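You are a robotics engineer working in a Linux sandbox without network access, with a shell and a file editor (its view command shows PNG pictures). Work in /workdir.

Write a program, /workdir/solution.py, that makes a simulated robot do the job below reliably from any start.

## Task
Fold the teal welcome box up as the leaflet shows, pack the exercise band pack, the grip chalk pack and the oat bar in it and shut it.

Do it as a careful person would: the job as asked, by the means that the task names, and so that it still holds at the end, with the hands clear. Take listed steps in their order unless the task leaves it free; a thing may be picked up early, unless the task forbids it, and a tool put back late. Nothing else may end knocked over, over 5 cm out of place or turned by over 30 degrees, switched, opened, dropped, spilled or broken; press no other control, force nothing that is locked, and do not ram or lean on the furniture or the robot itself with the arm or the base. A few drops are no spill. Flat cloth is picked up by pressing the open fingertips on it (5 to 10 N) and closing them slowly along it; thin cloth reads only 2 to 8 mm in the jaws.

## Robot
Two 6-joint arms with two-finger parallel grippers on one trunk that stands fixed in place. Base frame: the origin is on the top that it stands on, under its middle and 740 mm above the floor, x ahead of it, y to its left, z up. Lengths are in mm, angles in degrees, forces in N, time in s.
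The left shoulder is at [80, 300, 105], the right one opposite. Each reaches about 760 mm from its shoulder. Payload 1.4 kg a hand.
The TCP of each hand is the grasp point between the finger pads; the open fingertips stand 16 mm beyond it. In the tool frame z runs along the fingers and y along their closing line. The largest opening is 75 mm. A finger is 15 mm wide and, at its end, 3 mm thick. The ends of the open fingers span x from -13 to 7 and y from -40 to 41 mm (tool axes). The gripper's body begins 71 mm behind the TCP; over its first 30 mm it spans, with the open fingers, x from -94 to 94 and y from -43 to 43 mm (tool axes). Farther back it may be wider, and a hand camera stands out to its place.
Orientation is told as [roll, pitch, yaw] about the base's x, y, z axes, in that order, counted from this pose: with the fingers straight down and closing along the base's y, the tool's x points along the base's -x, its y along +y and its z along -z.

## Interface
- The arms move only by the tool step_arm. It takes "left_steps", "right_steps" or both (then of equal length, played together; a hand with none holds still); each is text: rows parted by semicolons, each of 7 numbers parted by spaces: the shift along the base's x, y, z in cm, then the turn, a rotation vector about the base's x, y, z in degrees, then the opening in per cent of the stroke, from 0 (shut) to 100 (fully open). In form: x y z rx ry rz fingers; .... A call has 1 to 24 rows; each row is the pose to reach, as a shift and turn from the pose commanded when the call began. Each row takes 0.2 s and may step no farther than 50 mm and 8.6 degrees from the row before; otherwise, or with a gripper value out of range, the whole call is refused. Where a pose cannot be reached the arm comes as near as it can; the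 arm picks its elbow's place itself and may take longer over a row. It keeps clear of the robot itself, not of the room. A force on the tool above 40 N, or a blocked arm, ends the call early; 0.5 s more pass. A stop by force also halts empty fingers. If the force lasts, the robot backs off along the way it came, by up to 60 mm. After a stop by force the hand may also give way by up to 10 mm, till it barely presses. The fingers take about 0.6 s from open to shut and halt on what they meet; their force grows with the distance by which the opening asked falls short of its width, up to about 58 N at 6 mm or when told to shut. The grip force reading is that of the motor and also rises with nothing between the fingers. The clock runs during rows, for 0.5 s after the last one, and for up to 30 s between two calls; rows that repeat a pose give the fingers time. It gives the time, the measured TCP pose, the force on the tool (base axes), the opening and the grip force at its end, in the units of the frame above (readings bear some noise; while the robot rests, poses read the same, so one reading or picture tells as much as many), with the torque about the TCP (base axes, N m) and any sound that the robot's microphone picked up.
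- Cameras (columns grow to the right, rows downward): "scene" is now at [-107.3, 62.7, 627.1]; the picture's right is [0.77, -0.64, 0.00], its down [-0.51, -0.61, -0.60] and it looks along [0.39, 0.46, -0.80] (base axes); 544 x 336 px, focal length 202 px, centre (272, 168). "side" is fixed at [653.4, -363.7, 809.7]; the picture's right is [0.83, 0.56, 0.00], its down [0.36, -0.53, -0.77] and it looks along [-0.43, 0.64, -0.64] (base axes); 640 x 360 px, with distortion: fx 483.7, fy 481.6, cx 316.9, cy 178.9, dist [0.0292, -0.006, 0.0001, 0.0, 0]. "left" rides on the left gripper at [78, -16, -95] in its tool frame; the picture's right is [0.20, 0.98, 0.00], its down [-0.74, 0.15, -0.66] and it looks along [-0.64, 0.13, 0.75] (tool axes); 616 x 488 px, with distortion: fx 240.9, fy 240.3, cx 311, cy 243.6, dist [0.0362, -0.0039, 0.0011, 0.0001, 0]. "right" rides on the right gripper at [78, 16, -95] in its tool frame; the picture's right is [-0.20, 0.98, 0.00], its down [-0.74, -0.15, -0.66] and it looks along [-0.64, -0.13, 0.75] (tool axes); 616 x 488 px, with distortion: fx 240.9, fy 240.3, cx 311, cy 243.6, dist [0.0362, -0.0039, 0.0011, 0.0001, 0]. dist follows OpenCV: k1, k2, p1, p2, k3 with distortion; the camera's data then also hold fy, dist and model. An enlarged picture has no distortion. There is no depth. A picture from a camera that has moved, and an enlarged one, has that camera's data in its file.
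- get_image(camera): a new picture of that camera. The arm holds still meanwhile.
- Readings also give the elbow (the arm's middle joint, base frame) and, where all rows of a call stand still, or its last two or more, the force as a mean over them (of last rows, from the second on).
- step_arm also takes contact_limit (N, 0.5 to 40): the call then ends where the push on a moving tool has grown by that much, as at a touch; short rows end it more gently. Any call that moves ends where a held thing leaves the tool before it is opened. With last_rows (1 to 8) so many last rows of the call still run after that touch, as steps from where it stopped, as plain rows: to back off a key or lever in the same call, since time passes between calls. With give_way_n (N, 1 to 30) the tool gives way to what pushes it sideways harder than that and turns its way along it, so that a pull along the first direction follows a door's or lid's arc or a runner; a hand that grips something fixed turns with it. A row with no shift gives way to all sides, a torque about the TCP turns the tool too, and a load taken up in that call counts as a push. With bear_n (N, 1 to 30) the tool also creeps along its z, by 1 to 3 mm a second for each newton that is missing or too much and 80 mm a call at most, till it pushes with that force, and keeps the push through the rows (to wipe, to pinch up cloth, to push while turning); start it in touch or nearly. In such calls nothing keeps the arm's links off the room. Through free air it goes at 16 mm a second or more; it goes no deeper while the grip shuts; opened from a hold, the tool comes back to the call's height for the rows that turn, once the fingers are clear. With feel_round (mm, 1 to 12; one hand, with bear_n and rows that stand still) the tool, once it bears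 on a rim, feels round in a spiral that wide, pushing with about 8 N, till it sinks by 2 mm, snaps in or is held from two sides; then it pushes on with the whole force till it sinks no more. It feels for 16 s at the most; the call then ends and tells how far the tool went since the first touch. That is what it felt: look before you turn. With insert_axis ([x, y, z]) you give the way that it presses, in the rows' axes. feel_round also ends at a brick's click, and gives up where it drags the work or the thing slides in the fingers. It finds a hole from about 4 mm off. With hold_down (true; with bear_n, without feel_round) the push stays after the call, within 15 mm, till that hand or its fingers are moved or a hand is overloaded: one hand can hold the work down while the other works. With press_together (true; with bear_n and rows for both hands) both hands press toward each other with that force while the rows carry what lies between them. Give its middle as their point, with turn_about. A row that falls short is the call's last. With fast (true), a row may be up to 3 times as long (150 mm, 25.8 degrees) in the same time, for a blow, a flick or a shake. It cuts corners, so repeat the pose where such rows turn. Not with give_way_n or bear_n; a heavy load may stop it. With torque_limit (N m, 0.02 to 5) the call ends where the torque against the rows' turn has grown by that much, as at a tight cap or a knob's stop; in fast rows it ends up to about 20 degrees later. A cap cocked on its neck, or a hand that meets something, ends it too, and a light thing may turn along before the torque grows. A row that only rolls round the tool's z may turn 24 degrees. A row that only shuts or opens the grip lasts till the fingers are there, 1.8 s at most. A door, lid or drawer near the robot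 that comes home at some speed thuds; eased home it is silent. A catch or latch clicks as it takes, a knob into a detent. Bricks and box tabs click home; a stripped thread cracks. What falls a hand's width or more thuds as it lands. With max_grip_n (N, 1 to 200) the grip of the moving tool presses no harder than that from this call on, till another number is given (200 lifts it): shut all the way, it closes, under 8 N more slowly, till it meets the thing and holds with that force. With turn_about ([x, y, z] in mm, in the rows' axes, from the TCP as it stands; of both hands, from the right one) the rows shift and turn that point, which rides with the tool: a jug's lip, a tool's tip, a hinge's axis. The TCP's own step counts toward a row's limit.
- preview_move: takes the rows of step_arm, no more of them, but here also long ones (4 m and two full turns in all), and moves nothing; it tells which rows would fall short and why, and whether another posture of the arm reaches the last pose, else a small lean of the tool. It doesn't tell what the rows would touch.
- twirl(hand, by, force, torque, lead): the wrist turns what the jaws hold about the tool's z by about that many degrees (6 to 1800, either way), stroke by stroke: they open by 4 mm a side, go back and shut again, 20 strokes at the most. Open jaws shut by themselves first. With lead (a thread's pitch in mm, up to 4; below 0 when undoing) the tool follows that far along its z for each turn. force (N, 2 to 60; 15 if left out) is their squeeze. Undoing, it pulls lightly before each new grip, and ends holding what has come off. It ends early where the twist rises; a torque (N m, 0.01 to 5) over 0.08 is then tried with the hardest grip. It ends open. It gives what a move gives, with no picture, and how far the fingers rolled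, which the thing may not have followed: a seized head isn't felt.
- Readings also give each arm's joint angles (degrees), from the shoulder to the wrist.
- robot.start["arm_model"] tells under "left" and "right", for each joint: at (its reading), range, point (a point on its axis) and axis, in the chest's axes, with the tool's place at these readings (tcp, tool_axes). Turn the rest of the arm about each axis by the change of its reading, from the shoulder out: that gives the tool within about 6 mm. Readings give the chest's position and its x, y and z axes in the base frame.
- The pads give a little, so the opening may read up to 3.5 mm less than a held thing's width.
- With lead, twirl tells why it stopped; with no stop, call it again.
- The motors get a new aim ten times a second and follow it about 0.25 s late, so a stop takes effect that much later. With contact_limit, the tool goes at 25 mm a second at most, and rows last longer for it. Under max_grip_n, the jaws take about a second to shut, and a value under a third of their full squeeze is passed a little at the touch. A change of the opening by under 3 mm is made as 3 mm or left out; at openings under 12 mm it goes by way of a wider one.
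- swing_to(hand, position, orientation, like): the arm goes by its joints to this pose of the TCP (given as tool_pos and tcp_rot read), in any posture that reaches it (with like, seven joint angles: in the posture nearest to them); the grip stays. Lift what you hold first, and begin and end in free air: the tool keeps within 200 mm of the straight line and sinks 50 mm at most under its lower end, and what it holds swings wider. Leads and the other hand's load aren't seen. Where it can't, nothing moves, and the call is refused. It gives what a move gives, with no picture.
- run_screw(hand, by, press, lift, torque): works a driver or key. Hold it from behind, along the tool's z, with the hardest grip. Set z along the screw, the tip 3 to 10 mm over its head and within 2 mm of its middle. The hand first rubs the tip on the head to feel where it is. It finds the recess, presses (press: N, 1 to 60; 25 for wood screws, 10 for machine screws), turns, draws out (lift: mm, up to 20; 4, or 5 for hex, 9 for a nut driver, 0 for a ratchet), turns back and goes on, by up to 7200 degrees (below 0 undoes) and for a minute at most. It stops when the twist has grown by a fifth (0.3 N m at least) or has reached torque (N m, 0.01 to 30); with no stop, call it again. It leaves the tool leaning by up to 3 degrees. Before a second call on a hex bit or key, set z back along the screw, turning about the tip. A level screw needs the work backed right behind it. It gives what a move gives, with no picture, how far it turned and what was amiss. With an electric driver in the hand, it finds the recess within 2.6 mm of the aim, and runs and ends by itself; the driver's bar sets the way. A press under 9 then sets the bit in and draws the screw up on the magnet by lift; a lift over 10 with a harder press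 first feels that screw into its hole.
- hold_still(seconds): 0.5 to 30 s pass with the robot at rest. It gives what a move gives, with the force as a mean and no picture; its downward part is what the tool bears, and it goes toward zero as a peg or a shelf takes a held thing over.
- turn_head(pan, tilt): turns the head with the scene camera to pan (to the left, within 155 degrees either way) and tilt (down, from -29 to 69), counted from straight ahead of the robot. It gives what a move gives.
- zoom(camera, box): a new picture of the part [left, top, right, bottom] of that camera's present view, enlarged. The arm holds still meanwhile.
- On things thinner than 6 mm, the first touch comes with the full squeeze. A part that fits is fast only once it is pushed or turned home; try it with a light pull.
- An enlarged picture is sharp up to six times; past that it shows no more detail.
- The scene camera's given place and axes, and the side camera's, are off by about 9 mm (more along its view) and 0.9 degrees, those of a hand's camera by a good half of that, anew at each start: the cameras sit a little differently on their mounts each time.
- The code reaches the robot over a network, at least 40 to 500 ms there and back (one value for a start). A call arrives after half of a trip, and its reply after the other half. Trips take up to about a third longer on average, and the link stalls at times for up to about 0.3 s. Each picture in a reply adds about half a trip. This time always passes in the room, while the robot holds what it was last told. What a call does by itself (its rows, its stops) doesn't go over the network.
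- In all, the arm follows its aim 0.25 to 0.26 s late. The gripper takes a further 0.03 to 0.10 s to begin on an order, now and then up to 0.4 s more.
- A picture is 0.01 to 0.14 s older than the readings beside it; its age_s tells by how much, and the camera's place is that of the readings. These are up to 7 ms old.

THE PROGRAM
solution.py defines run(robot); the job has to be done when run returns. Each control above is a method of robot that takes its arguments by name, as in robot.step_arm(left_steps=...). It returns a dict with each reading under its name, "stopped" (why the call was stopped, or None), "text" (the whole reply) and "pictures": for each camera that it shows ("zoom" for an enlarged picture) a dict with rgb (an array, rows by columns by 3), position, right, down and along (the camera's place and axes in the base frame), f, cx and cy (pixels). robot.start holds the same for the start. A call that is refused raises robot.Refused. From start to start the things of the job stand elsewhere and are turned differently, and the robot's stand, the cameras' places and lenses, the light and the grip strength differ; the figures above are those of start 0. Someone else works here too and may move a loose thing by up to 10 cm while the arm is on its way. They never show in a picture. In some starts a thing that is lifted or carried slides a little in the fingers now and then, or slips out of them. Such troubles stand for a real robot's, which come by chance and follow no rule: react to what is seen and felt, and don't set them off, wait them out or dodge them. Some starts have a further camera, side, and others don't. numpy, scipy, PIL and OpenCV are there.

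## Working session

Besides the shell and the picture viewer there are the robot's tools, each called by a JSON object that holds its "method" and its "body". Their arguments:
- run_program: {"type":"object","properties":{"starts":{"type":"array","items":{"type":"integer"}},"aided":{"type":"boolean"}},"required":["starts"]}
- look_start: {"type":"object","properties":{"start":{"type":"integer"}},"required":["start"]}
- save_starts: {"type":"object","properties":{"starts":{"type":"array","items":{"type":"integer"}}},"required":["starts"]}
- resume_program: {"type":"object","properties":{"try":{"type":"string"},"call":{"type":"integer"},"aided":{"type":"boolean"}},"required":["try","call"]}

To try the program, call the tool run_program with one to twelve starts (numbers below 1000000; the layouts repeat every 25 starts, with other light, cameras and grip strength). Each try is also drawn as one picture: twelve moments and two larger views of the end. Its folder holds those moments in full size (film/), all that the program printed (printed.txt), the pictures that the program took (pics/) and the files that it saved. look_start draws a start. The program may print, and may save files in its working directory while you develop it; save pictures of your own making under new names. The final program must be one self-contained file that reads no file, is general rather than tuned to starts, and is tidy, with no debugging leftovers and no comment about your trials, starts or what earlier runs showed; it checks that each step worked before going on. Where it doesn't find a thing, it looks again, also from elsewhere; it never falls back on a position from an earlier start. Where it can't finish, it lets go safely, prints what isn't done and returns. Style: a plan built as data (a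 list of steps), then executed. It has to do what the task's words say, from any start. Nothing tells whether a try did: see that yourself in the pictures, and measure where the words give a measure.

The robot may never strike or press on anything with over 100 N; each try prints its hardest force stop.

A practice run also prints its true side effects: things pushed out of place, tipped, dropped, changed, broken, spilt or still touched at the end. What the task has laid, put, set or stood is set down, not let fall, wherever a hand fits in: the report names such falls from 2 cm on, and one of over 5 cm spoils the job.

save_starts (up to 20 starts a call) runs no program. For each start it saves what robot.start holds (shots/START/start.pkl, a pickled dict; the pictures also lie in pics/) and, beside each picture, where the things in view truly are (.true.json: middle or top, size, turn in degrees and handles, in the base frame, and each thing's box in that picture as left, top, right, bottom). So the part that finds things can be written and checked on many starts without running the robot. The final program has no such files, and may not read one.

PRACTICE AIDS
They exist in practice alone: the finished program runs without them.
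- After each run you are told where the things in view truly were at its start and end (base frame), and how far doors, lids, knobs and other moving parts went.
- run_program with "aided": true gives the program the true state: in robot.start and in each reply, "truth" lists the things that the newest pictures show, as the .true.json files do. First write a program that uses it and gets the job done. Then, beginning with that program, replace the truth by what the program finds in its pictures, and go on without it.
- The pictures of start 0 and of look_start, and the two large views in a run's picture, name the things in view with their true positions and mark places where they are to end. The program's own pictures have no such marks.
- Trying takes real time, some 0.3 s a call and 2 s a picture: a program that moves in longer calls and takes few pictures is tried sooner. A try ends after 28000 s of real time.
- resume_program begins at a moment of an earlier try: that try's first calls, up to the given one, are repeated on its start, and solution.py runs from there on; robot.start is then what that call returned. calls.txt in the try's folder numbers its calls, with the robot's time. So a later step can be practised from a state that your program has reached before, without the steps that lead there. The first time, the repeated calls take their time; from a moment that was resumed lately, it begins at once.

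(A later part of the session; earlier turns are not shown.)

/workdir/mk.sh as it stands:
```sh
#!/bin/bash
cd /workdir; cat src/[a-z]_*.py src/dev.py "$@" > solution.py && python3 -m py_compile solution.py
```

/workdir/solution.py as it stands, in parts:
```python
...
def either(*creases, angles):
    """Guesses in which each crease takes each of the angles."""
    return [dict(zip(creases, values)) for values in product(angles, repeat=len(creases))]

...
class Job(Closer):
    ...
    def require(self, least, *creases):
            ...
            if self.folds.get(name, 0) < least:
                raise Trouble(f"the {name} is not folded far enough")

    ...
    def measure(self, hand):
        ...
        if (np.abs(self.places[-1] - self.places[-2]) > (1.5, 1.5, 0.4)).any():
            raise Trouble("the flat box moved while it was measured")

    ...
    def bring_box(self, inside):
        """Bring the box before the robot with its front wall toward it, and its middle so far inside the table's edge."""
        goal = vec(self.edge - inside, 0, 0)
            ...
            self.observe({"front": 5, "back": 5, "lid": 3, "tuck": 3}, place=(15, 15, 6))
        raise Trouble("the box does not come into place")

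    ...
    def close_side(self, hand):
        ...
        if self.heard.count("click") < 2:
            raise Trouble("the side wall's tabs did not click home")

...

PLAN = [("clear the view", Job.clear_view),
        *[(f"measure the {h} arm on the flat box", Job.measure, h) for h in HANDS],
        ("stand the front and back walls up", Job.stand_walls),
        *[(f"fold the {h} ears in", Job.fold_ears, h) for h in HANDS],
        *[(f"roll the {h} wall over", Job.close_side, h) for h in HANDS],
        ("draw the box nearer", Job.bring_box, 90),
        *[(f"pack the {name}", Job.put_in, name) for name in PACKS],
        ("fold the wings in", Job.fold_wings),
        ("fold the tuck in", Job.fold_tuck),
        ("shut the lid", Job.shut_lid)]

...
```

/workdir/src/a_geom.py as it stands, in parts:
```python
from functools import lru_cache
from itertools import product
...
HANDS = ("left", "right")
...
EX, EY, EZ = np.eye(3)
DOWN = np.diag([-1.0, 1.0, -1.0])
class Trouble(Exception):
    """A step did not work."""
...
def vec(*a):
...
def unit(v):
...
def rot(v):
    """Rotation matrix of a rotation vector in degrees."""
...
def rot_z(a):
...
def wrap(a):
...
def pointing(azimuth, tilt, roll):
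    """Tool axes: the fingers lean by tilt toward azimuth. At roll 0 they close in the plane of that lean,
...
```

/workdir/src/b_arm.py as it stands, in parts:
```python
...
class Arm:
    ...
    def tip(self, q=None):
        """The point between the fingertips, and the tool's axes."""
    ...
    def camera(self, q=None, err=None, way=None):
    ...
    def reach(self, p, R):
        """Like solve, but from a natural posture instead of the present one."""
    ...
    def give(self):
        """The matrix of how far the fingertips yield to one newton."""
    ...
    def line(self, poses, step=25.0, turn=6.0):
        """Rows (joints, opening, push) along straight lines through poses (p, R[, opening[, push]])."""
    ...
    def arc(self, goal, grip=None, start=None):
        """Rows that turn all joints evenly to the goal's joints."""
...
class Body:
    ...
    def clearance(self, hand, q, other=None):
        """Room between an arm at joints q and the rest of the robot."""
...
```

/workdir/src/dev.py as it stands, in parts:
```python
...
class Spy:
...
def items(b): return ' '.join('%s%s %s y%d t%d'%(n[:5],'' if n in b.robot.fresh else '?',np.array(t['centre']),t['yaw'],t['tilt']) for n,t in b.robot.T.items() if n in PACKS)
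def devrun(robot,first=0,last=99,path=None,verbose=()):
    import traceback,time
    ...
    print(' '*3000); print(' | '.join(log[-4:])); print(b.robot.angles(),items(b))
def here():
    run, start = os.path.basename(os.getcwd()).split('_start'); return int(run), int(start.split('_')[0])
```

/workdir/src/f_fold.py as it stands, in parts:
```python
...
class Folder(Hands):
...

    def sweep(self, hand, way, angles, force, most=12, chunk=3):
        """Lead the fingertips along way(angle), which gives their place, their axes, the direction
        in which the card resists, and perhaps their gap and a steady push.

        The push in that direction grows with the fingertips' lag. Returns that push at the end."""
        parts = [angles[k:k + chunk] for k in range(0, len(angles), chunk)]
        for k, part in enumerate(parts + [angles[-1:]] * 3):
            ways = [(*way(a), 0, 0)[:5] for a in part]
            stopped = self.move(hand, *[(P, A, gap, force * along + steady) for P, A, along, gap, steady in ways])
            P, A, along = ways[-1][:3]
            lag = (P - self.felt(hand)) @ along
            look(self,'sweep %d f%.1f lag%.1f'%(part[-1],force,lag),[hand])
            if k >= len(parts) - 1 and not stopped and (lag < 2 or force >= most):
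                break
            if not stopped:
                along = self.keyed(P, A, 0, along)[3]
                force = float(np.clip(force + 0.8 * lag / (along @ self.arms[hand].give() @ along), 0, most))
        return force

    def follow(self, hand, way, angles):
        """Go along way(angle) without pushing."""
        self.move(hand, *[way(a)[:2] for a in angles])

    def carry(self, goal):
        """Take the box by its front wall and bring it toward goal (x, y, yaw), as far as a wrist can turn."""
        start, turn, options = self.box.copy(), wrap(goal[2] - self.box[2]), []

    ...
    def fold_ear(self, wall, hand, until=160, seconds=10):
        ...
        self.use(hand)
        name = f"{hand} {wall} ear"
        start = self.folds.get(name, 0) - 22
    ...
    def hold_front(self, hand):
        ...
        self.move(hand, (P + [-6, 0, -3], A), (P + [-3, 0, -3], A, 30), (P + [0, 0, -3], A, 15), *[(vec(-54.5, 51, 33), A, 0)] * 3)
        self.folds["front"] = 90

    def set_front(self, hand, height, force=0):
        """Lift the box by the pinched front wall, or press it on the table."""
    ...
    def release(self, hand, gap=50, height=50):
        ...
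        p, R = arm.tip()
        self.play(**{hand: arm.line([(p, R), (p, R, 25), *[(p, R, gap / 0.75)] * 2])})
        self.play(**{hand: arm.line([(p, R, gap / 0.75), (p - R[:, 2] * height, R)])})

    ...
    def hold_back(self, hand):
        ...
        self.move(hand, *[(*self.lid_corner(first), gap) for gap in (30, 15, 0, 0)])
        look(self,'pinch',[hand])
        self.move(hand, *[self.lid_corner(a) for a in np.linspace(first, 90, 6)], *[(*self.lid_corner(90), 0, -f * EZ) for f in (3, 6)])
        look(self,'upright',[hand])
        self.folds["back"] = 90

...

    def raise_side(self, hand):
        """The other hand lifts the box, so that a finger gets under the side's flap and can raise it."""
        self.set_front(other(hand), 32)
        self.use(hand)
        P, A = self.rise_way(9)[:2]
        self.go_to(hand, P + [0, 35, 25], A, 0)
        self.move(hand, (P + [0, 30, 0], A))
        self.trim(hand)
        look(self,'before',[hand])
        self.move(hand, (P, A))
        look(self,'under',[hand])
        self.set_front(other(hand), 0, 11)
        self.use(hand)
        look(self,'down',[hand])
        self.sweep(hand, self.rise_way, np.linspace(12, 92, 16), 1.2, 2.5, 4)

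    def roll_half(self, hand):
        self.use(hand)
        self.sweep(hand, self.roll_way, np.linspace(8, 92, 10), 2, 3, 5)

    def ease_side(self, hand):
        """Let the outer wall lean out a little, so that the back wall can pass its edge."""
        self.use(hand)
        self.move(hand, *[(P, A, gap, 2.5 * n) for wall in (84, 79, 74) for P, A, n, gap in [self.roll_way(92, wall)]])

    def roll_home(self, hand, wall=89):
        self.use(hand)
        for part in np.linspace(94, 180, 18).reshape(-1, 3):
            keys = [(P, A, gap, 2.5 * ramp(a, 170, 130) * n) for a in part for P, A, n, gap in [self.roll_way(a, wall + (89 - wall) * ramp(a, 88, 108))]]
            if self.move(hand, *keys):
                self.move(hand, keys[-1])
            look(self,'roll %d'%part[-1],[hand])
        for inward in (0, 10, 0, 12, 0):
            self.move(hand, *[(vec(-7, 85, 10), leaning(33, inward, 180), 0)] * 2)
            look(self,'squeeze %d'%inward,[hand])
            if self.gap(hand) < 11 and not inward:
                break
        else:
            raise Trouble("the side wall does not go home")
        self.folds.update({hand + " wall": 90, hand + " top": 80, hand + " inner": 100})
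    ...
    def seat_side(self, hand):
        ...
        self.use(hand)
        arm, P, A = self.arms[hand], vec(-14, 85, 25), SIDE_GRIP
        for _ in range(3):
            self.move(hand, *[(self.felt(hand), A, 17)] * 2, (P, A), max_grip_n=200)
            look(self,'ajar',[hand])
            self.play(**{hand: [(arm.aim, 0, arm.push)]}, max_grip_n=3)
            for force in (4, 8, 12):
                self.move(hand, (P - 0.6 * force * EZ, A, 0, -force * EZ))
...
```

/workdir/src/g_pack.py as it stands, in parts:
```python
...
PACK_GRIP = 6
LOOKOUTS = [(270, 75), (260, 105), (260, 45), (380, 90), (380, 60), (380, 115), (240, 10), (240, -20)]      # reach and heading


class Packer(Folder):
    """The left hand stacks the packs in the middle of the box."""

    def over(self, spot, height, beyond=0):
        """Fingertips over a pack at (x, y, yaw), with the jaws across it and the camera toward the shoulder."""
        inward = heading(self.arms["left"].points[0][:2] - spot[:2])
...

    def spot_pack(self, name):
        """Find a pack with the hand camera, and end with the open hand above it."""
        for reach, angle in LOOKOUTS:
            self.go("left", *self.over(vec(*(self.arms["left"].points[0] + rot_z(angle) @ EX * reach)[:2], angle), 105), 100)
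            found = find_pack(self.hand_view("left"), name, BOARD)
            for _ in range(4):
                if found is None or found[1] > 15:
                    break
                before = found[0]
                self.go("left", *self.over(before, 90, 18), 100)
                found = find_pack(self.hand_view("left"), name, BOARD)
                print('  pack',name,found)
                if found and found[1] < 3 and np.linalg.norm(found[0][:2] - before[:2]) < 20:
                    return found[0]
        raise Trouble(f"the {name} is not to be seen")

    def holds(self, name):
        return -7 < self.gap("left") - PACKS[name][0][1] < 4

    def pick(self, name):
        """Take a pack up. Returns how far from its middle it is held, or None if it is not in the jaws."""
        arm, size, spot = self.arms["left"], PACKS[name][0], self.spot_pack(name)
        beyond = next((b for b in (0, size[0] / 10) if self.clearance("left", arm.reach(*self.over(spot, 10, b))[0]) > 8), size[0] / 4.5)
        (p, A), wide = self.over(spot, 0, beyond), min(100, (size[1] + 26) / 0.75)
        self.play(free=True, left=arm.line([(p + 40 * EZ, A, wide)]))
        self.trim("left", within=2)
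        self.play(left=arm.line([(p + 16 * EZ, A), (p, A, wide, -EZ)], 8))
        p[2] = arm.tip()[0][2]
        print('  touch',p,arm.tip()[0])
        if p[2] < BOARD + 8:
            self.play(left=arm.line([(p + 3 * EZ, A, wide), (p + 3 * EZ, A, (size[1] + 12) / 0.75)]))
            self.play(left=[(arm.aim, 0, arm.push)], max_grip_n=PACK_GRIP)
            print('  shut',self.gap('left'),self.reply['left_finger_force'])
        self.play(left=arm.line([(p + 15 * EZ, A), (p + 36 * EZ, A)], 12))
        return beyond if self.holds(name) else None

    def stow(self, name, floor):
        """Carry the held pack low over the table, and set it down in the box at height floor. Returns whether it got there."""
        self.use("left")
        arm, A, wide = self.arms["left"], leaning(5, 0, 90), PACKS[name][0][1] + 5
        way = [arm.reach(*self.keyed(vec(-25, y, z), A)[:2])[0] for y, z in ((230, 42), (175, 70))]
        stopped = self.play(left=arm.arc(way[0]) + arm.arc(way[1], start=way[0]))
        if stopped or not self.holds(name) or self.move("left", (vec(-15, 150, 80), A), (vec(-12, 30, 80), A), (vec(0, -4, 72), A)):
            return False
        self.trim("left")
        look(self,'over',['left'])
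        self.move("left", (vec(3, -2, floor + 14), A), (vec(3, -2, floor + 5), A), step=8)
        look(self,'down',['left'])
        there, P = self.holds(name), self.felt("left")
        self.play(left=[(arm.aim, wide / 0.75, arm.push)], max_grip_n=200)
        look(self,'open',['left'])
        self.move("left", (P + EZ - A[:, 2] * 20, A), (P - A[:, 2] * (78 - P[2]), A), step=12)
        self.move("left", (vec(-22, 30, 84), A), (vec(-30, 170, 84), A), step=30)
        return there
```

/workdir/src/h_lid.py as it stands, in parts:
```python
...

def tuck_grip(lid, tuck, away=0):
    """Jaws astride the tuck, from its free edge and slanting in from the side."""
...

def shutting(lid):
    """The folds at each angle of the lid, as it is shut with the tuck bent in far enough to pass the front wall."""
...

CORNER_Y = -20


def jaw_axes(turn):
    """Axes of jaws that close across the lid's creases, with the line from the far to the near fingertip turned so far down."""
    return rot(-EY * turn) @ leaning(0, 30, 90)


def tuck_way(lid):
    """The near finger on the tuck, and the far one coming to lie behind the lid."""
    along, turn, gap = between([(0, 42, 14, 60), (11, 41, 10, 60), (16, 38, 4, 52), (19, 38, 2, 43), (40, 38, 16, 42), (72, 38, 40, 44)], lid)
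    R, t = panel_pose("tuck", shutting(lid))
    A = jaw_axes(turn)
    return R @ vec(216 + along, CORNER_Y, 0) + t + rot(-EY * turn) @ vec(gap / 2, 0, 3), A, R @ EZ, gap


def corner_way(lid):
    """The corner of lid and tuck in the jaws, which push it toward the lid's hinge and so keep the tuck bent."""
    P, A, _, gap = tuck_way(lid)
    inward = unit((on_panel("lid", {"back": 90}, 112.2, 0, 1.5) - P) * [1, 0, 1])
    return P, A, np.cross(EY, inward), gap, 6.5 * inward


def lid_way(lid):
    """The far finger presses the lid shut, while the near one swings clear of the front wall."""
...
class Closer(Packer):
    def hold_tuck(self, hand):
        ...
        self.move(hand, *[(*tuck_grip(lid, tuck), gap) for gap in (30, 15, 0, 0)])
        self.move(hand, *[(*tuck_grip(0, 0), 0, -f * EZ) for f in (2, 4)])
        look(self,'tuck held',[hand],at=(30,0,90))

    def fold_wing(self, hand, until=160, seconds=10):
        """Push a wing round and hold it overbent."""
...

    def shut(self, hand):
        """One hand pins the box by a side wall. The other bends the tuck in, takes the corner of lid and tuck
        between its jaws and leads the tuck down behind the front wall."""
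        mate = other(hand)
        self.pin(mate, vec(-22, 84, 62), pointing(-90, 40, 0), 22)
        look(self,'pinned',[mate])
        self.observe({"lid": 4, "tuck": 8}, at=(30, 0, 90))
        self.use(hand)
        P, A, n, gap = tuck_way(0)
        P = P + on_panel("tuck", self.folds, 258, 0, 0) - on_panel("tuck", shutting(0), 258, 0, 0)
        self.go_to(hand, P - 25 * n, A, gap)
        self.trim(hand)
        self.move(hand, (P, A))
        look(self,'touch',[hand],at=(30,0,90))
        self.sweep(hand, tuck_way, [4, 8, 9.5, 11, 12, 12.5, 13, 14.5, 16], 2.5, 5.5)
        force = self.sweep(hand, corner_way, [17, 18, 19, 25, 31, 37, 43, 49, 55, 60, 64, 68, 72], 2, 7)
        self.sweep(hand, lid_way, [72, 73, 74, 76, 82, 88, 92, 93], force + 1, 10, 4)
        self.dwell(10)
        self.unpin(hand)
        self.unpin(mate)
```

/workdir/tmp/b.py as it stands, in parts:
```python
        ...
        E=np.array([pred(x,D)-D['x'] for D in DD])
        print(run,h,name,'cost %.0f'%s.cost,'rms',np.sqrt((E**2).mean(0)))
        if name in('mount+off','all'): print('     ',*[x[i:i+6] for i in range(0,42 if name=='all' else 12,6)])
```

```bash
cd /workdir; cat > tmp/e.py <<'EOF'
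from ed import *
# ---- sweep with adaptive steady push
cut('    def sweep(self','    def follow(','''    def sweep(self, hand, way, angles, force, most=12, chunk=3):
        """Lead the fingertips along way(angle), which gives their place, their axes, the direction
        in which the card resists, and perhaps their gap and a push across the way.

        Each push grows with the fingertips' lag in its direction. Returns the first push as it is at the end."""
        def stiffness(direction):
            direction = self.keyed(P, A, 0, direction)[3]
            return 1 / (direction @ self.arms[hand].give() @ direction)

        parts, share = [angles[k:k + chunk] for k in range(0, len(angles), chunk)], 1.0
        for k, part in enumerate(parts + [angles[-1:]] * 3):
            ways = [(*way(a), 0, 0)[:5] for a in part]
            stopped = self.move(hand, *[(P, A, gap, force * along + share * across) for P, A, along, gap, across in ways])
            P, A, along, _, across = ways[-1]
            lag = P - self.felt(hand)
            look(self,'sweep %d f%.1f s%.2f lag%.1f/%.1f'%(part[-1],force,share,lag@along,lag@unit(across) if np.any(across) else 0),[hand])
            if stopped:
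                continue
            if k >= len(parts) - 1 and (lag @ along < 2 or force >= most):
                break
            force = float(np.clip(force + 0.8 * (lag @ along) * stiffness(along), 0, most))
            if np.any(across):
                share = float(np.clip(share + 0.6 * (lag @ across) * stiffness(unit(across)) / (across @ across), 0.5, 1.15))
        return force

''')
# ---- sides
cut('    def raise_side(self','    def roll_half(','''    def raise_side(self, hand):
        """Raise a side's flap. If it lies low, the other hand lifts the box, so that a finger gets under it."""
        start = max(9, self.folds.get(hand + " wall", 0) - 13)
        self.set_front(other(hand), 32 if start == 9 else 0)
        self.use(hand)
        P, A = self.rise_way(start)[:2]
        self.go_to(hand, P + [0, 35, 25], A, 0)
        self.move(hand, (P + [0, 30, 0], A))
        self.trim(hand)
        look(self,'before',[hand])
        self.move(hand, (P, A))
        look(self,'under',[hand])
        self.set_front(other(hand), 0, 11)
        self.use(hand)
        look(self,'down',[hand])
        self.sweep(hand, self.rise_way, np.linspace(start + 3, 92, 16), 1.2, 2.5, 4)

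    def regain_side(self, hand, curl, until):
        """Take hold of a flap that is partly rolled and has sprung outward, and stand it up again."""
        def way(t):
            P, A, n, gap = self.roll_way(curl + (until - curl) * t)
            R, crease = rot(EX * (self.folds[hand + " wall"] - 89) * (1 - t)), vec(0, 88.3, 1.5)
            return R @ (P - crease) + crease, R @ A, R @ n, gap

        self.use(hand)
        P, A, n, gap = way(-0.2)
        self.go_to(hand, P - A[:, 2] * 45 - 5 * n, A, 72)
        self.move(hand, (P - 5 * n, A))
        look(self,'regain',[hand])
        self.sweep(hand, way, np.linspace(0, 1, 9), 2, 3)

''')
cut('    def roll_home(self','        for inward in','''    def roll_home(self, hand, start=92, wall=89):
        self.use(hand)
        for part in np.linspace(start + 2, 180, 18).reshape(-1, 3):
            keys = [(P, A, gap, 2.5 * ramp(a, 170, 130) * n) for a in part for P, A, n, gap in [self.roll_way(a, wall + (89 - wall) * ramp(a, 88, 108))]]
            if self.move(hand, *keys):
                self.move(hand, keys[-1])
            look(self,'roll %d'%part[-1],[hand])
''')
sub('''            if self.gap(hand) < 11 and not inward:
                break
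        else:
            raise''','''            if self.gap(hand) < 11 and not inward:
                break
        if not 7 < self.gap(hand) < 11:
            raise''')
sub('''        arm, P, A = self.arms[hand], vec(-14, 85, 25), SIDE_GRIP
        for _ in range(3):
''','''        arm, P, A = self.arms[hand], vec(-14, 85, 25), SIDE_GRIP
        if np.linalg.norm(self.felt(hand) - P) > 50:
            self.go_to(hand, P - A[:, 2] * 65, A, 36)
            self.move(hand, (P, A))
        for _ in range(3):
''')
sub('''            self.move(hand, *[(vec(-7, 85, 10), leaning(33, inward, 180), 0)] * 2)''','''            self.move(hand, *[(vec(-7, 85, 10), leaning(33, inward, 180), 0)] * 2, max_grip_n=200)''')
sub('''        self.folds["front"] = 90

''','''        if not 1 < self.gap(hand) < 5:
            raise Trouble("the front wall is not in the jaws")
        self.folds["front"] = 90

''')
sub('''        look(self,'pinch',[hand])
''','''        look(self,'pinch',[hand])
        if not 1 < self.gap(hand) < 5:
            raise Trouble("the lid is not in the jaws")
''')
# ---- lid
cut('def shutting(lid):','def lid_way(','''def jaw_axes(turn):
    """Axes of jaws that close across the lid's creases, with the line from the far to the near fingertip turned so far down."""
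    return rot(-EY * turn) @ leaning(0, 30, 90)


def tuck_way(lid, tuck):
    """The near finger on the tuck, and the far one coming to lie behind the lid."""
    along, turn, gap = between([(45, 42, 14, 60), (72, 41, 2, 60), (112, 38, -7.5, 52), (116, 38, -11.7, 43)], tuck)
    R, t = panel_pose("tuck", {"back": 90, "lid": lid, "tuck": tuck})
    turn += 0.72 * lid
    return R @ vec(216 + along, CORNER_Y, 0) + t + rot(-EY * turn) @ vec(gap / 2, 0, 3), jaw_axes(turn), R @ EZ, gap


def corner_way(lid, tuck=116):
    """The corner of lid and tuck in the jaws, which push it toward the lid's hinge and so keep the tuck bent."""
    P, A, _, gap = tuck_way(lid, tuck)
    inward = unit((on_panel("lid", {"back": 90}, 112.2, 0, 1.5) - P) * [1, 0, 1])
    return P + 2 * inward, A, np.cross(EY, inward), gap, 5.5 * inward


''')
sub('def tuck_grip(','CORNER_Y = -20\n\n\ndef tuck_grip(')
cut('    def shut(self, hand):',None,'''    def shut(self, hand):
        """One hand pins the box by a side wall. The other bends the tuck in, takes the corner of lid and tuck
        between its jaws and leads the tuck down behind the front wall."""
        mate, lid, tuck = other(hand), self.folds["lid"] + self.folds["back"] - 90, self.folds["tuck"]

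        def lid_at(a):
            return lid + between([(0, 0), (8, 6), (25, 9), (50, 11), (65, 14)], a - tuck)[0] * ramp(lid, 64, 44)

        self.pin(mate, vec(-22, 84, 62), pointing(-90, 40, 0), 22)
        look(self,'pinned',[mate])
        self.observe(at=(30, 0, 90))
        self.use(hand)
        P, A, n, gap = tuck_way(lid, tuck)
        self.go_to(hand, P - 25 * n, A, gap)
        self.trim(hand)
        self.move(hand, (P, A))
        look(self,'touch',[hand],at=(30,0,90))
        self.sweep(hand, lambda a: tuck_way(lid_at(a), a), tuck + (112 - tuck) * vec(1, 2, 4, 6, 8, 10, 11.5, 13, 15) / 15, 2.5, 5.5)
        lid = lid_at(112)
        force = self.sweep(hand, lambda a: corner_way(a, min(116, 112 + 1.4 * (a - lid))),
                           [lid + 1, lid + 2, lid + 3, *np.linspace(lid + 3, 72, int((69 - lid) / 5.5) + 2)[1:]], 2, 7)
        if np.linalg.norm((corner_way(72)[0] - self.felt(hand)) * [1, 0, 1]) > 12:
            raise Trouble("the tuck does not go down behind the front wall")
        self.sweep(hand, lid_way, [72, 73, 74, 76, 82, 88, 92, 93], force + 1, 10, 4)
        if self.felt(hand)[2] < lid_way(86)[0][2]:
            self.dwell(10)
        self.unpin(hand)
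        self.unpin(mate)
''')
sub('def fold_wing(self, hand, until=160, seconds=10):','def fold_wing(self, hand, until=166, seconds=15):')
sub('''        self.move(hand, *[(*tuck_grip(0, 0), 0, -f * EZ) for f in (2, 4)])
''','''        if not 1 < self.gap(hand) < 5:
            raise Trouble("the tuck is not in the jaws")
        self.move(hand, *[(*tuck_grip(0, 0), 0, -f * EZ) for f in (2, 4)])
''')
# ---- packs
sub('''LOOKOUTS = [(270, 75), (260, 105), (260, 45), (380, 90), (380, 60), (380, 115), (240, 10), (240, -20)]      # reach and heading
''','''STOW_GRIP = leaning(5, 0, 90)
LOOKOUTS = [(270, 75), (260, 105), (260, 45), (380, 90), (380, 60), (380, 115), (240, 10), (200, -25), (200, 70)]      # reach and heading
''')
cut('    def holds(self, name):',None,'''    def holds(self, name):
        return self.arms["left"].grip == 0 and -7 < self.gap("left") - PACKS[name][0][1] < 4

    def grasp(self, name, p, A):
        """Shut the jaws gently on a pack, with the fingertips at p."""
        arm = self.arms["left"]
        self.play(left=arm.line([(p, A), (p, A, min(100, (PACKS[name][0][1] + 12) / 0.75))]))
        self.play(left=[(arm.aim, 0, arm.push)], max_grip_n=PACK_GRIP)
        print('  shut',self.gap('left'),self.reply['left_finger_force'])

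    def pick(self, name):
        """Take a pack up from where it lies outside the box."""
        arm, size, spot = self.arms["left"], PACKS[name][0], self.spot_pack(name)
        beyond = next((b for b in (0, size[0] / 10) if self.clearance("left", arm.reach(*self.over(spot, 10, b))[0]) > 8), size[0] / 4.5)
        (p, A), wide = self.over(spot, 0, beyond), min(100, (size[1] + 26) / 0.75)
        self.play(free=True, left=arm.line([(p + 40 * EZ, A, wide)]), max_grip_n=200)
        self.trim("left", within=2)
        self.play(left=arm.line([(p + 16 * EZ, A), (p, A, wide, -EZ)], 8))
        p[2] = arm.tip()[0][2]
        print('  touch',p,arm.tip()[0])
        if p[2] < BOARD + 8:
            self.grasp(name, p + 3 * EZ, A)
        self.play(left=arm.line([(p + 15 * EZ, A), (p + 36 * EZ, A)], 12))

    def bring_pack(self, name):
        """Carry the held pack low over the table, and then over the side wall."""
        def toward(y, z):
            return lambda: self.play(left=arm.arc(arm.reach(*self.keyed(vec(-25, y, z), STOW_GRIP)[:2])[0]))

        self.use("left")
        arm = self.arms["left"]
        for leg in (toward(230, 42), self.observe, toward(175, 70),
                    lambda: self.move("left", *[(P, STOW_GRIP) for P in (vec(-15, 150, 80), vec(-12, 30, 80), vec(0, -4, 72))])):
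            if not self.holds(name) or leg():
                raise Trouble(f"the {name} does not get to the box")

    def stow(self, name, floor):
        """Set the held pack down in the middle of the box, at height floor."""
        arm, A = self.arms["left"], STOW_GRIP
        self.trim("left")
        look(self,'over',['left'])
        self.move("left", (vec(3, -2, floor + 14), A), (vec(3, -2, floor + 5), A), step=8)
        look(self,'down',['left'])
        P = self.felt("left")
        self.play(left=[(arm.aim, (PACKS[name][0][1] + 5) / 0.75, arm.push)], max_grip_n=200)
        look(self,'open',['left'])
        self.move("left", (P + EZ - A[:, 2] * 20, A), (P - A[:, 2] * (78 - P[2]), A), step=12)
        self.move("left", (vec(-22, 30, 84), A), (vec(-15, 95, 90), A, 75), step=30)

    def see_packed(self, name, floor):
        """The middle of a pack in box axes if it is in the box, else None; and whether it lies flat and clear of the lid's flaps."""
        self.use("left")
        self.go_to("left", vec(-15, 95, 90), STOW_GRIP, 75)
        found = find_pack(self.hand_view("left"), name, floor)
        if found is None or found[1] > 20:
            return None, False
        middle = rot_z(-self.box[2]) @ vec(*(found[0] - self.box)[:2], 0)
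        corners = middle + (CORNERS * PACKS[name][0]) @ rot_z(found[0][2] - self.box[2]).T
        print('  packed',name,middle,found,items(self))
        return middle if (np.abs(middle) < (54, 88, 1)).all() else None, found[1] < 4 and (np.abs(corners) < (40, 64, 99)).all()

    def regrip(self, name, middle, floor):
        """Lift a pack that lies askew in the box."""
        P = vec(np.clip(middle[0], -5, 5), np.clip(middle[1], -45, 45), floor + 5)
        self.move("left", (P * [1, 1, 0] + 80 * EZ, STOW_GRIP, 72), (P, STOW_GRIP), step=12)
        self.grasp(name, *self.keyed(P, STOW_GRIP)[:2])
        self.move("left", (P + 18 * EZ, STOW_GRIP), (vec(3, -2, floor + 23), STOW_GRIP), step=12)

    def set_down(self):
        """Lower a pack that is still held on to what lies under it, clear of the side wall."""
        self.use("left")
        arm, P = self.arms["left"], self.felt("left")
        if P[2] > 60 and abs(P[1]) < 160:
            self.move("left", (vec(-25, 190, P[2]), STOW_GRIP))
        p, R = arm.tip()
        self.play(left=arm.line([(p * [1, 1, 0] + 8 * EZ, R)], 8), contact_limit=6)
        self.play(left=[(arm.aim, 80, arm.push)], max_grip_n=200)
''')
EOF
./py tmp/e.py; cat > src/i_job.py <<'EOF'


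# ------------------------------------------------------------------ the plan

def either(*creases, angles):
    """Guesses in which each crease takes each of the angles."""
    return [dict(zip(creases, values)) for values in product(angles, repeat=len(creases))]


def side_guesses(hand):
    """The states of a side: rolled home, sprung open, half rolled, raised and flat."""
    return [{hand + " wall": wall, hand + " top": top, hand + " inner": inner}
            for wall, top, inner in ((90, 85, 95), (52, 51, 60), (50, 45, 35), (50, 40, 15), (48, 0, 0), (25, 0, 0), (0, 0, 0))]


LID_GUESSES = [{"lid": lid, "tuck": tuck} for lid, tuck in ((90, 90), (78, 98), (50, 75), (48, 55), (30, 68), (10, 65), (2, 48))]


class Job(Closer):
    """The steps. Each one looks whether it has worked, and can be begun again from where it failed."""

    again = False

    def attempt(self, what, action, *args):
        for k in range(ATTEMPTS):
            self.again = k > 0
            try:
                action(self, *args)
                return True
            except (Trouble, self.robot.Refused) as trouble:
                print(f"Trouble as I {what}: {trouble}")
                failed(self)
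                self.back_off()
        return False

    def back_off(self):
        """Let go of everything, the hand that presses least first, and park both hands."""
        for hand in sorted(HANDS, key=lambda h: np.linalg.norm(self.arms[h].push)):
            arm = self.arms[hand]
            with suppress(Trouble, self.robot.Refused):
                if hand == "left" and any(self.holds(name) for name in PACKS):
                    self.set_down()
                if self.box_room(hand, arm.q, arm.grip) < 40:
                    self.release(hand, max(36, self.gap(hand)) if self.gap(hand) > 1 else 0, 65)
            with suppress(Trouble, self.robot.Refused):
                self.park(hand)

    def require(self, least, *creases):
        for name in creases:
            if self.folds.get(name, 0) < least:
                raise Trouble(f"the {name} is not folded far enough")

    def clear_view(self):
        self.play(free=True, left=self.arms["left"].line([(vec(240, 420, 110), rot_z(30) @ DOWN)]),
                  right=self.arms["right"].line([(vec(250, -330, 85), rot_z(60) @ DOWN)]))

    def measure(self, hand):
        self.views = [view for view in self.views if view[0] != hand]
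        self.lay_out(70, (15, 30, 10))
        self.survey(hand)
        self.park(hand)
        self.find_blank()
        print(hand, len(self.views), 'moved', self.places[-1] - self.places[-2], 'cost %.0f' % self.adjust().cost, self.arms[hand].err, self.robot.angles())
        if (np.abs(self.places[-1] - self.places[-2]) > (1.5, 1.5, 0.4)).any():
            raise Trouble("the flat box moved while it was measured")

    def see_walls(self):
        self.observe({"front": 10, "back": 10, "lid": 8, "tuck": 5}, either("front", "back", angles=(75, 40, 0)))

    def stand_walls(self):
        self.leeway = 25
        if self.folds:
            self.see_walls()
        if max(self.folds.values(), default=0) < 20:
            self.lay_out(40, (5, 14, 5))
        self.pin("right", vec(5, -10, 3), mirrored(pointing(180, 45, 180), -1), 20)
        if self.folds.get("front", 0) < 40:
            self.lift_front()
            self.observe({"front": 10}, either("front", angles=(60, 30, 0)))
            self.require(40, "front")
        self.bend_wall("front", "left")
        P, A = self.felt("left"), self.wall_way("front", 135)[1]
        self.move("left", (P, A, 0, vec(4, 0, -6)))
        self.unpin("right")
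        self.move("left", (P, A, 0, vec(4, 0, -11)))
        if self.folds.get("back", 0) < 40:
            self.lift_lid()
            self.observe({"back": 10, "lid": 5, "tuck": 3}, either("back", angles=(60, 30, 0)))
            self.require(40, "back")
        self.bend_wall("back", "right")
        self.dwell(25)
        self.let_up(left="front", right="back")
        self.park(*HANDS)
        self.see_walls()
        self.require(66, "front", "back")

    def bring_box(self, inside):
        """Bring the box before the robot with its front wall toward it, and its middle so far inside the table's edge."""
        goal = vec(self.edge - inside, 0, 0)
        for _ in range(5):
            self.observe({"front": 5, "back": 5, "lid": 3, "tuck": 3}, place=(15, 15, 6))
            if (np.abs(wrap(self.box - goal)) < [10, 20, 7]).all():
                return
            self.carry(goal)
        raise Trouble("the box does not come into place")

    def see_ears(self, hand):
        ears = [f"{hand} {wall} ear" for wall in ("back", "front")]
        self.observe({"front": 4, "back": 4, **dict.fromkeys(ears, 12)}, either(*ears, angles=(90, 60, 30, 0)))
        return ears

    def fold_ears(self, hand):
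        if self.again:
            self.see_ears(hand)
        self.bring_box(67)
        self.pin(other(hand), vec(0, 30, 3), pointing(-90, 28, -90), 18)
        for wall in ("back", "front"):
            if self.folds.get(f"{hand} {wall} ear", 0) < 78:
                self.observe({"front": 4, "back": 4})
                self.fold_ear(wall, hand)
        self.park(hand)
        self.unpin(other(hand))
        self.park(other(hand))
        self.require(78, *self.see_ears(hand))

    def see_side(self, hand):
        self.observe({"front": 4, "back": 4, "lid": 3, hand + " wall": 6, hand + " top": 8, hand + " inner": 8}, side_guesses(hand))

    def roll_over(self, hand):
        """Roll a side over its ears, while the other hand holds the box and stands a leaning wall upright."""
        mate = other(hand)
        leans, curl = self.folds.get(mate + " wall", 0) < 80, sum(self.folds.get(f"{hand} {part}", 0) for part in ("top", "inner"))
        if leans and curl > 35:
            self.hold_back(mate)
        else:
            self.hold_front(mate)
            self.set_front(mate, 0, 6)
        self.observe({"front": 3, "back": 3})
        if curl > 35:
            self.regain_side(hand, curl, max(92, curl + 12))
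            return self.roll_home(hand, max(92, curl + 12))
        self.raise_side(hand)
        self.roll_half(hand)
        if not leans:
            return self.roll_home(hand)
        self.ease_side(hand)
        self.release(mate)
        self.folds.update({"front": 83, hand + " wall": 80, hand + " top": 66, hand + " inner": 22})
        self.observe({"front": 4, "back": 4, "lid": 3})
        self.hold_back(mate)
        return self.roll_home(hand, wall=74)

    def close_side(self, hand):
        if self.again:
            self.see_side(hand)
        if self.folds.get(hand + " wall", 0) < 80:
            self.heard = ""
            self.bring_box(67)
            self.roll_over(hand)
            self.seat_side(hand)
            self.release(other(hand), 46, 70)
        elif not self.clicked():
            self.seat_side(hand)
        self.park(*HANDS)
        self.see_side(hand)
        self.require(80, hand + " wall")
        self.press_side(hand)
        self.park(hand)
        if not self.clicked():
            raise Trouble("the side wall's tabs did not click home")

    def put_in(self, name):
        floor = 3 + sum(PACKS[n][0][2] for n in list(PACKS)[:list(PACKS).index(name)])
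        self.observe()
        middle, good = self.see_packed(name, floor) if self.again else (None, False)
        if good:
            return
        if middle is None:
            self.pick(name)
            print(items(self))
            self.bring_pack(name)
        else:
            self.regrip(name, middle, floor)
        self.stow(name, floor)
        if not self.see_packed(name, floor)[1]:
            raise Trouble(f"the {name} does not lie flat in the box")

    def see_flaps(self, *creases):
        self.observe({"lid": 4, "tuck": 4, **dict.fromkeys(creases, 12)}, either(*creases, angles=(95, 50, 0)), at=(30, 0, 90))

    def fold_lid_wing(self, hand):
        if self.again:
            self.see_flaps(hand + " wing")
        self.park(*HANDS)
        self.bring_box(90)
        self.hold_tuck(other(hand))
        self.observe(at=(30, 0, 90))
        self.fold_wing(hand)
        self.park(hand)
        self.release(other(hand), 44, 50)
        self.park(other(hand))
        self.see_flaps(hand + " wing")
        self.require(88, hand + " wing")

    def fold_tuck(self):
        if self.again:
            self.see_flaps("tuck")
        self.hold_tuck("left")
        self.crease_tuck("left")
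        self.park("left")
        self.observe({"lid": 4, "tuck": 12}, either("tuck", angles=(48, 25, 0)), at=(30, 0, 90))
        self.require(38, "tuck")

    def see_lid(self):
        """Look at the lid from the side, where any gap shows."""
        self.use("left")
        self.folds.update(lid=45, tuck=60)
        self.go_to("left", vec(-20, 200, 45), leaning(0, 0, 90), 75)
        if not self.match(self.hand_view("left"), self.box, {"box": (8, 8, 3), "lid": 8, "tuck": 8}, LID_GUESSES):
            self.observe({"lid": 8, "tuck": 8}, LID_GUESSES, at=(0, 0, 60))
            raise Trouble("the lid is not to be seen from the side")
        self.park("left")

    def shut_lid(self):
        if self.again:
            self.see_lid()
        if self.folds["lid"] < 70:
            self.shut("left")
        elif self.folds["lid"] < 87:
            self.pin("left", vec(-30, 20, 61), leaning(10, 25, 90), 8)
            self.dwell(15)
            self.unpin("left")
        self.folds.update(lid=45, tuck=60)
        self.park("right")
        self.see_lid()
        self.require(87, "lid")


ATTEMPTS = 4
PLAN = [("clear the view", Job.clear_view),
        *[(f"measure the {h} arm on the flat box", Job.measure, h) for h in HANDS],
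        ("stand the front and back walls up", Job.stand_walls),
        *[(f"fold the {h} ears in", Job.fold_ears, h) for h in HANDS],
        *[(f"roll the {h} wall over", Job.close_side, h) for h in HANDS],
        ("draw the box nearer", Job.bring_box, 90),
        *[(f"pack the {name}", Job.put_in, name) for name in PACKS],
        *[(f"fold the {h} wing in", Job.fold_lid_wing, h) for h in HANDS],
        ("fold the tuck in", Job.fold_tuck),
        ("shut the lid", Job.shut_lid)]
EOF
cat > tmp/e.py <<'EOF'
from ed import *
sub('from functools import lru_cache','from contextlib import suppress\nfrom functools import lru_cache')
sub('''        self.play(**{hand: arm.line([(p, R), (p, R, 25), *[(p, R, gap / 0.75)] * 2])})
''','''        self.play(**{hand: arm.line([(p, R), (p, R, min(gap / 0.75, max(25, arm.grip))), *[(p, R, gap / 0.75)] * 2])}, max_grip_n=200)
''')
cut('def devrun(','def here','''def failed(b):
    import traceback
    print('   TB',' < '.join('%s:%d'%(f.name,f.lineno) for f in traceback.extract_tb(__import__('sys').exc_info()[2])[::-1])); b.close_up(b.to_base(0,0,30) if b.box is not None else vec(200,200,0),250); print('   ',b.robot.angles(),items(b)); LOG.append('retry#%d %s'%(b.robot.n,__import__('sys').exc_info()[1]))
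LOG=[]
def devrun(robot,first=0,last=99,path=None,verbose=(),prep=None):
    import traceback,time
    b=restore(Job,robot,'/workdir/runs/'+path) if path else Job(Spy(robot))
    if prep: prep(b)
    for k,step in list(enumerate(PLAN))[first:last+1]:
        Spy.verbose=k in verbose; print('STEP',k,step[0],'t=%d'%b.reply['clock'],'cpu=%d'%time.process_time())
        try: ok=b.attempt(*step)
        except Exception as e: print(traceback.format_exc()[-900:]); LOG.append('CRASH %r'%e); ok=False
        if not ok: LOG.append('FAILED %d %s'%(k,step[0])); save(b,'fail'); b.close_up(b.to_base(0,0,30),250); break
        save(b,'s%d'%k)
    print(' '*3000); print(' | '.join(LOG)); print(b.robot.angles(),items(b))
''')
EOF
./py tmp/e.py; cat tmp/w2.py; cat tools/dry.py
```

```text
exec(open('/workdir/tools/dry.py').read())
b=saved('061_start0/s1.pkl',Dry); b.box=vec(300,36,-90); b.folds={}
class H(str):
    def count(s,x): return 2
Dry.heard=property(lambda s:H(),lambda s,v:None)
Dry.spot_pack=lambda s,n: vec(60,560,100)
Dry.holds=lambda s,n: True
for k,(what,action,*args) in list(enumerate(PLAN))[3:]:
    try: action(b,*args); e=''
    except Trouble as x: e=str(x)
    print(k,what,b.box,e); report()
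exec(open('/workdir/tools/off.py').read())
import collections
def look(*a,**k): pass
def items(b): return ''
W=collections.defaultdict(lambda:[0,999,999,999])
_line=Arm.line
def where():
    f=sys._getframe(2); names=[]
    while f:
        n=f.f_code.co_name
        if n not in ('move','play','line','line2','go','go_to','swing','sweep','follow','<module>','<listcomp>','<dictcomp>','attempt','dry','where'): names.append(n)
        f=f.f_back
    return '<'.join(names[:2])
def line2(s,poses,*a,**k):
    rows=_line(s,poses,*a,**k)
    m=np.linalg.norm(s.tip(rows[-1][0])[0]-poses[-1][0])+0.7*np.linalg.norm(rotvec(s.tip(rows[-1][0])[1]@poses[-1][1].T))
    w=W[where()+':'+s.hand[0]]; w[0]=max(w[0],m); return rows
Arm.line=line2
class Dry(Job):
    def play(s,free=False,**rows):
        rows={h:r for h,r in rows.items() if h in HANDS}
        for k in range(max(len(r) for r in rows.values())):
            for h,r in rows.items():
                a=s.arms[h]; a.aim,a.grip,a.push=r[min(k,len(r)-1)]; a.q=a.told=a.aim
            for h in rows:
                a=s.arms[h]; w=W[where()+':'+h[0]]; w[1]=min(w[1],s.clearance(h,a.aim)); w[3]=min(w[3],np.minimum(a.aim-a.lo,a.hi-a.aim).min())
                if s.box is not None: w[2]=min(w[2],s.limb_room(h,a.aim,s.box))
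        for h in rows: s.reply[h+'_ft_force']=-s.arms[h].push; s.reply[h+'_finger_gap']=s.arms[h].grip*.75
    def observe(s,spread=None,*a,**k):
        for n in spread or {}: s.folds.setdefault(n,0)
    def lay_out(s,*a): pass
    def face(s,*a): pass
    def dwell(s,*a): pass
    def trim(s,*a,**k): pass
    def anchor(s,*a): pass
def dry(path,box,action,*args):
    b=saved(path,Dry)
    if box is not None: b.box=np.array(box,float)
    try: action(b,*args); return b,''
    except Trouble as e: return b,str(e)
def report(show=lambda w:w[0]>2 or w[1]<25 or w[2]<10):
    print('   ',' ; '.join('%s miss%.0f clr%.0f limb%.0f'%(k,*w[:3]) for k,w in W.items() if show(w))); W.clear()
```

```bash
cd /workdir; cat > tmp/e.py <<'EOF'
from ed import *
cut('    def spot_pack(self','    def bring_pack(','''    def spot_pack(self, name):
        """Find a pack with the hand camera, and end with the open hand above it."""
        for reach, angle in LOOKOUTS:
            with suppress(Trouble):
                self.go("left", *self.over(vec(*(self.arms["left"].points[0] + rot_z(angle) @ EX * reach)[:2], angle), 105), 100)
                found = find_pack(self.hand_view("left"), name, BOARD)
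                for _ in range(4):
                    if found is None or found[1] > 15:
                        break
                    before = found[0]
                    self.go("left", *self.over(before, 90, 18), 100)
                    found = find_pack(self.hand_view("left"), name, BOARD)
                    print('  pack',name,found)
                    if found and found[1] < 3 and np.linalg.norm(found[0][:2] - before[:2]) < 20:
                        return found[0]
        raise Trouble(f"the {name} is not to be seen")

    def holds(self):
        return self.load is not None and -7 < self.gap("left") - PACKS[self.load][0][1] < 4

    def grasp(self, name, p, A):
        """Shut the jaws gently on a pack, with the fingertips at p."""
        arm, self.load = self.arms["left"], name
        self.play(left=arm.line([(p, A), (p, A, min(100, (PACKS[name][0][1] + 12) / 0.75))]))
        self.play(left=[(arm.aim, 0, arm.push)], max_grip_n=PACK_GRIP)
        print('  shut',self.gap('left'),self.reply['left_finger_force'])

    def let_go(self):
        arm = self.arms["left"]
        self.play(left=[(arm.aim, (PACKS[self.load][0][1] + 5) / 0.75, arm.push)], max_grip_n=200)
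        self.load = None

    def pick(self, name):
        """Take a pack up from where it lies outside the box. Returns how far its middle is from the fingers, toward the camera."""
        arm, size, spot = self.arms["left"], PACKS[name][0], self.spot_pack(name)

        def spare(beyond):
            q = arm.reach(*self.over(spot, 10, beyond))[0]
            return min(self.clearance("left", q), self.box_room("left", q, 100), 8) - abs(beyond) / 100

        beyond = max(size[0] * vec(0, 0.1, 0.22, -0.1, -0.22), key=spare)
        (p, A), wide = self.over(spot, 0, beyond), min(100, (size[1] + 26) / 0.75)
        self.play(free=True, left=arm.line([(p + 40 * EZ, A, wide)]), max_grip_n=200)
        self.trim("left", within=2)
        self.play(left=arm.line([(p + 16 * EZ, A), (p, A, wide, -EZ)], 8))
        p[2] = arm.tip()[0][2]
        found = find_pack(self.hand_view("left"), name, min(p[2], BOARD))
        print('  touch',p,arm.tip()[0],beyond,found)
        along, across, _ = vec(*(found[0] - arm.tip()[0])[:2], 0) @ A if found else (99, 99, 0)
        if p[2] < BOARD + 8 and abs(along - beyond) < 12 and abs(across) < 12:
            self.grasp(name, p + 3 * EZ, A)
        self.play(left=arm.line([(p + 15 * EZ, A), (p + 36 * EZ, A)], 12))
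        if not self.holds():
            raise Trouble(f"the {name} is not in the jaws")
        return along

''')
sub('''    """The left hand stacks the packs in the middle of the box."""
''','''    """The left hand stacks the packs in the middle of the box."""

    load = None
''')
sub('if not self.holds(name) or leg():','if not self.holds() or leg():')
cut('    def stow(self','    def see_packed','''    def stow(self, floor, offset):
        """Set the held pack down in the middle of the box, at height floor."""
        A, P = STOW_GRIP, vec(3, max(-2 - offset, -10 - floor), floor)
        self.trim("left")
        look(self,'over',['left'])
        self.move("left", (P + 14 * EZ, A), (P + 5 * EZ, A), step=8)
        look(self,'down',['left'])
        P = self.felt("left")
        self.let_go()
        look(self,'open',['left'])
        self.move("left", (P + EZ - A[:, 2] * 20, A), (P - A[:, 2] * (78 - P[2]), A), step=12)
        self.move("left", (vec(-22, 30, 84), A), (vec(-15, 95, 90), A, 75), step=30)

''')
sub('''        self.play(left=[(arm.aim, 80, arm.push)], max_grip_n=200)
''','''        self.let_go()
''')
sub('''        if middle is None:
            self.pick(name)
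            print(items(self))
            self.bring_pack(name)
        else:
            self.regrip(name, middle, floor)
        self.stow(name, floor)
''','''        if middle is None:
            offset = self.pick(name)
            print(items(self))
            self.bring_pack(name)
        else:
            offset = self.regrip(name, middle, floor)
        self.stow(floor, offset)
''')
sub('''        """Lift a pack that lies askew in the box."""''','''        """Lift a pack that lies askew in the box. Returns how far its middle is from the fingers."""''')
sub('''(vec(3, -2, floor + 23), STOW_GRIP), step=12)
''','''(vec(3, -2, floor + 23), STOW_GRIP), step=12)
        return middle[1] - P[1]
''')
sub('''                if hand == "left" and any(self.holds(name) for name in PACKS):
                    self.set_down()
''','''                if hand == "left" and self.holds():
                    self.set_down()
''')
sub('''                self.park(hand)

    def require''','''                self.park(hand)
        self.load = None

    def require''')
sub('''        look(self,'touch',[hand],at=(30,0,90))
''','''        look(self,'touch',[hand],at=(30,0,90))
        self.folds.update(lid=45, tuck=60)
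''')
sub('''        self.use("left")
        self.folds.update(lid=45, tuck=60)
''','''        self.use("left")
''')
sub('''        self.folds.update(lid=45, tuck=60)
        self.park("right")
        self.see_lid()
        self.require(87, "lid")
''','''        self.park("right")
        self.see_lid()
        self.require(87, "lid")
        self.require(80, "tuck")
''')
sub('ATTEMPTS = 4','ATTEMPTS = 5')
EOF
./py tmp/e.py; cat > tmp/w2.py <<'EOF'
exec(open('/workdir/tools/dry.py').read())
b=saved('064_start3/s2.pkl',Dry); b.box=vec(300,36,-90); b.folds={}; b.edge=338
Dry.clicked=lambda s:True
Dry.spot_pack=lambda s,n: vec(60,560,100)
Dry.holds=lambda s: True
Dry.hand_view=lambda s,h: None
Dry.match=lambda s,c,b,sp,g: s.folds.update(g[0]) or True
def find_pack(c,n,f): return vec(*b.arms['left'].tip()[0][:2],b.box[2]+90)-(0 if b.felt('left')[2]<50 else [0,95,0]),1
Dry.gap=lambda s,h: 8.5 if sys._getframe(1).f_code.co_name=='roll_home' else 2.3
for k,(what,action,*args) in list(enumerate(PLAN))[3:]:
    try: action(b,*args); e=''
    except Trouble as x: e=str(x)
    print(k,what,b.box,e); report()
print('retries')
for st,first in (((52,51,60),1),((50,40,15),1),((48,0,0),1),((52,51,60),0),((50,40,15),0)):
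    b=saved('064_start3/s%d.pkl'%(5 if first else 6),Dry); h='left' if first else 'right'; b.folds.update(zip([h+' wall',h+' top',h+' inner'],st))
    try: b.roll_over(h); e=''
    except Trouble as x: e=str(x)
    print(st,e); report()
for l,t in ((45,77),(50,60),(30,68)):
    b=saved('064_start3/s13.pkl',Dry); b.folds.update(lid=l,tuck=t)
    try: b.shut('left'); e=''
    except Trouble as x: e=str(x)
    print(l,t,e); report()
EOF
./py tmp/w2.py
```

```text
3 stand the front and back walls up [300.  36. -90.] 
    bend_wall<stand_walls:r miss0 clr47 limb-1 ; let_up<stand_walls:r miss0 clr47 limb7 ; park<stand_walls:l miss0 clr22 limb196 ; park<stand_walls:r miss0 clr20 limb164
4 fold the left ears in [271.   0.   0.] 
    park<carry:l miss0 clr22 limb86 ; pin<fold_ears:r miss0 clr29 limb-4 ; fold_ear<fold_ears:l miss0 clr24 limb25 ; park<fold_ears:l miss0 clr20 limb151 ; unpin<fold_ears:r miss0 clr158 limb-4 ; park<fold_ears:r miss0 clr20 limb51
5 fold the right ears in [271.   0.   0.] 
    pin<fold_ears:l miss0 clr32 limb3 ; fold_ear<fold_ears:r miss0 clr22 limb23 ; park<fold_ears:r miss0 clr20 limb148 ; unpin<fold_ears:l miss0 clr165 limb3 ; park<fold_ears:l miss0 clr22 limb55
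6 roll the left wall over [271.   0.   0.] 
    hold_front<roll_over:r miss0 clr23 limb59 ; raise_side<roll_over:l miss0 clr23 limb118 ; park<close_side:l miss0 clr22 limb70 ; park<close_side:r miss0 clr20 limb170
7 roll the right wall over [271.   0.   0.] 
    roll_home<roll_over:r miss0 clr12 limb36 ; seat_side<close_side:r miss0 clr24 limb37 ; release<seat_side:r miss0 clr24 limb45 ; park<close_side:l miss0 clr22 limb97 ; park<close_side:r miss0 clr20 limb69
8 draw the box nearer [248.   0.   0.] 
    park<carry:l miss0 clr22 limb97
  touch [ 60. 560.  -0.] [ 60. 560.  -0.] 0.0 (array([ 60., 560.,  90.]), 1)
  shut 2.3 0.0

  packed exercise band pack [-15.  -0.   0.] (array([233.,  -0.,  90.]), 1) 
9 pack the exercise band pack [248.   0.   0.] 
    pick<put_in:l miss0 clr7 limb232 ; stow<put_in:l miss0 clr112 limb3 ; let_go<stow:l miss0 clr149 limb3
10 pack the grip chalk pack [248.   0.   0.] the left arm does not reach [ 60. 560.  40.]
    
11 pack the oat bar [248.   0.   0.] the left arm does not reach [ 60. 560.  40.]
    
12 fold the left wing in [248.   0.   0.] 
    park<fold_lid_wing:l miss0 clr22 limb55 ; park<fold_lid_wing:r miss0 clr20 limb214
13 fold the right wing in [248.   0.   0.] 
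    park<fold_lid_wing:l miss0 clr22 limb224 ; park<fold_lid_wing:r miss0 clr20 limb205
14 fold the tuck in [248.   0.   0.] 
    park<fold_tuck:l miss0 clr22 limb153
15 shut the lid [248.   0.   0.] 
    pin<shut:r miss0 clr20 limb82 ; park<shut_lid:r miss0 clr19 limb191 ; park<see_lid:l miss0 clr22 limb135
retries
(52, 51, 60) 
    regain_side<roll_over:l miss0 clr16 limb45
(50, 40, 15) 
    regain_side<roll_over:l miss0 clr-4 limb54
(48, 0, 0) 
    hold_front<roll_over:r miss0 clr24 limb110 ; raise_side<roll_over:l miss0 clr22 limb140
(52, 51, 60) 
    regain_side<roll_over:r miss0 clr22 limb46 ; roll_home<roll_over:r miss0 clr12 limb45
(50, 40, 15) 
    regain_side<roll_over:r miss0 clr-5 limb53 ; roll_home<roll_over:r miss0 clr13 limb45
45 77 
    pin<shut:r miss0 clr18 limb131
50 60 
    pin<shut:r miss0 clr18 limb136
30 68 
    pin<shut:r miss0 clr18 limb111
```

```bash
cd /workdir; cat > tmp/e.py <<'EOF'
from ed import *
sub('''            R, crease = rot(EX * (self.folds[hand + " wall"] - 89) * (1 - t)), vec(0, 88.3, 1.5)
            return R @ (P - crease) + crease, R @ A, R @ n, gap
''','''            lean, crease = EX * (self.folds[hand + " wall"] - 89) * (1 - t), vec(0, 88.3, 1.5)
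            P, A = rot(lean) @ (beside(P, A, -gap) - crease) + crease, rot(lean * ramp(curl, 65, 110)) @ A
            return beside(P, A, gap), A, rot(lean) @ n, gap
''')
EOF
./py tmp/e.py; ./py tmp/w2.py | sed -n '/retries/,$p' | head -12; cat > exp/full.py <<'EOF'
def run(robot):
    devrun(robot, verbose=(15,))
EOF
./mk.sh exp/full.py; rm -rf old/src_066; cp -r src old/src_066
```

```text
retries
(52, 51, 60) 
    regain_side<roll_over:l miss0 clr16 limb45
(50, 40, 15) 
    regain_side<roll_over:l miss0 clr19 limb54
(48, 0, 0) 
    hold_front<roll_over:r miss0 clr24 limb110 ; raise_side<roll_over:l miss0 clr22 limb140
(52, 51, 60) 
    regain_side<roll_over:r miss0 clr22 limb46 ; roll_home<roll_over:r miss0 clr12 limb45
(50, 40, 15) 
    regain_side<roll_over:r miss0 clr16 limb53 ; roll_home<roll_over:r miss0 clr13 limb45
45 77 
```

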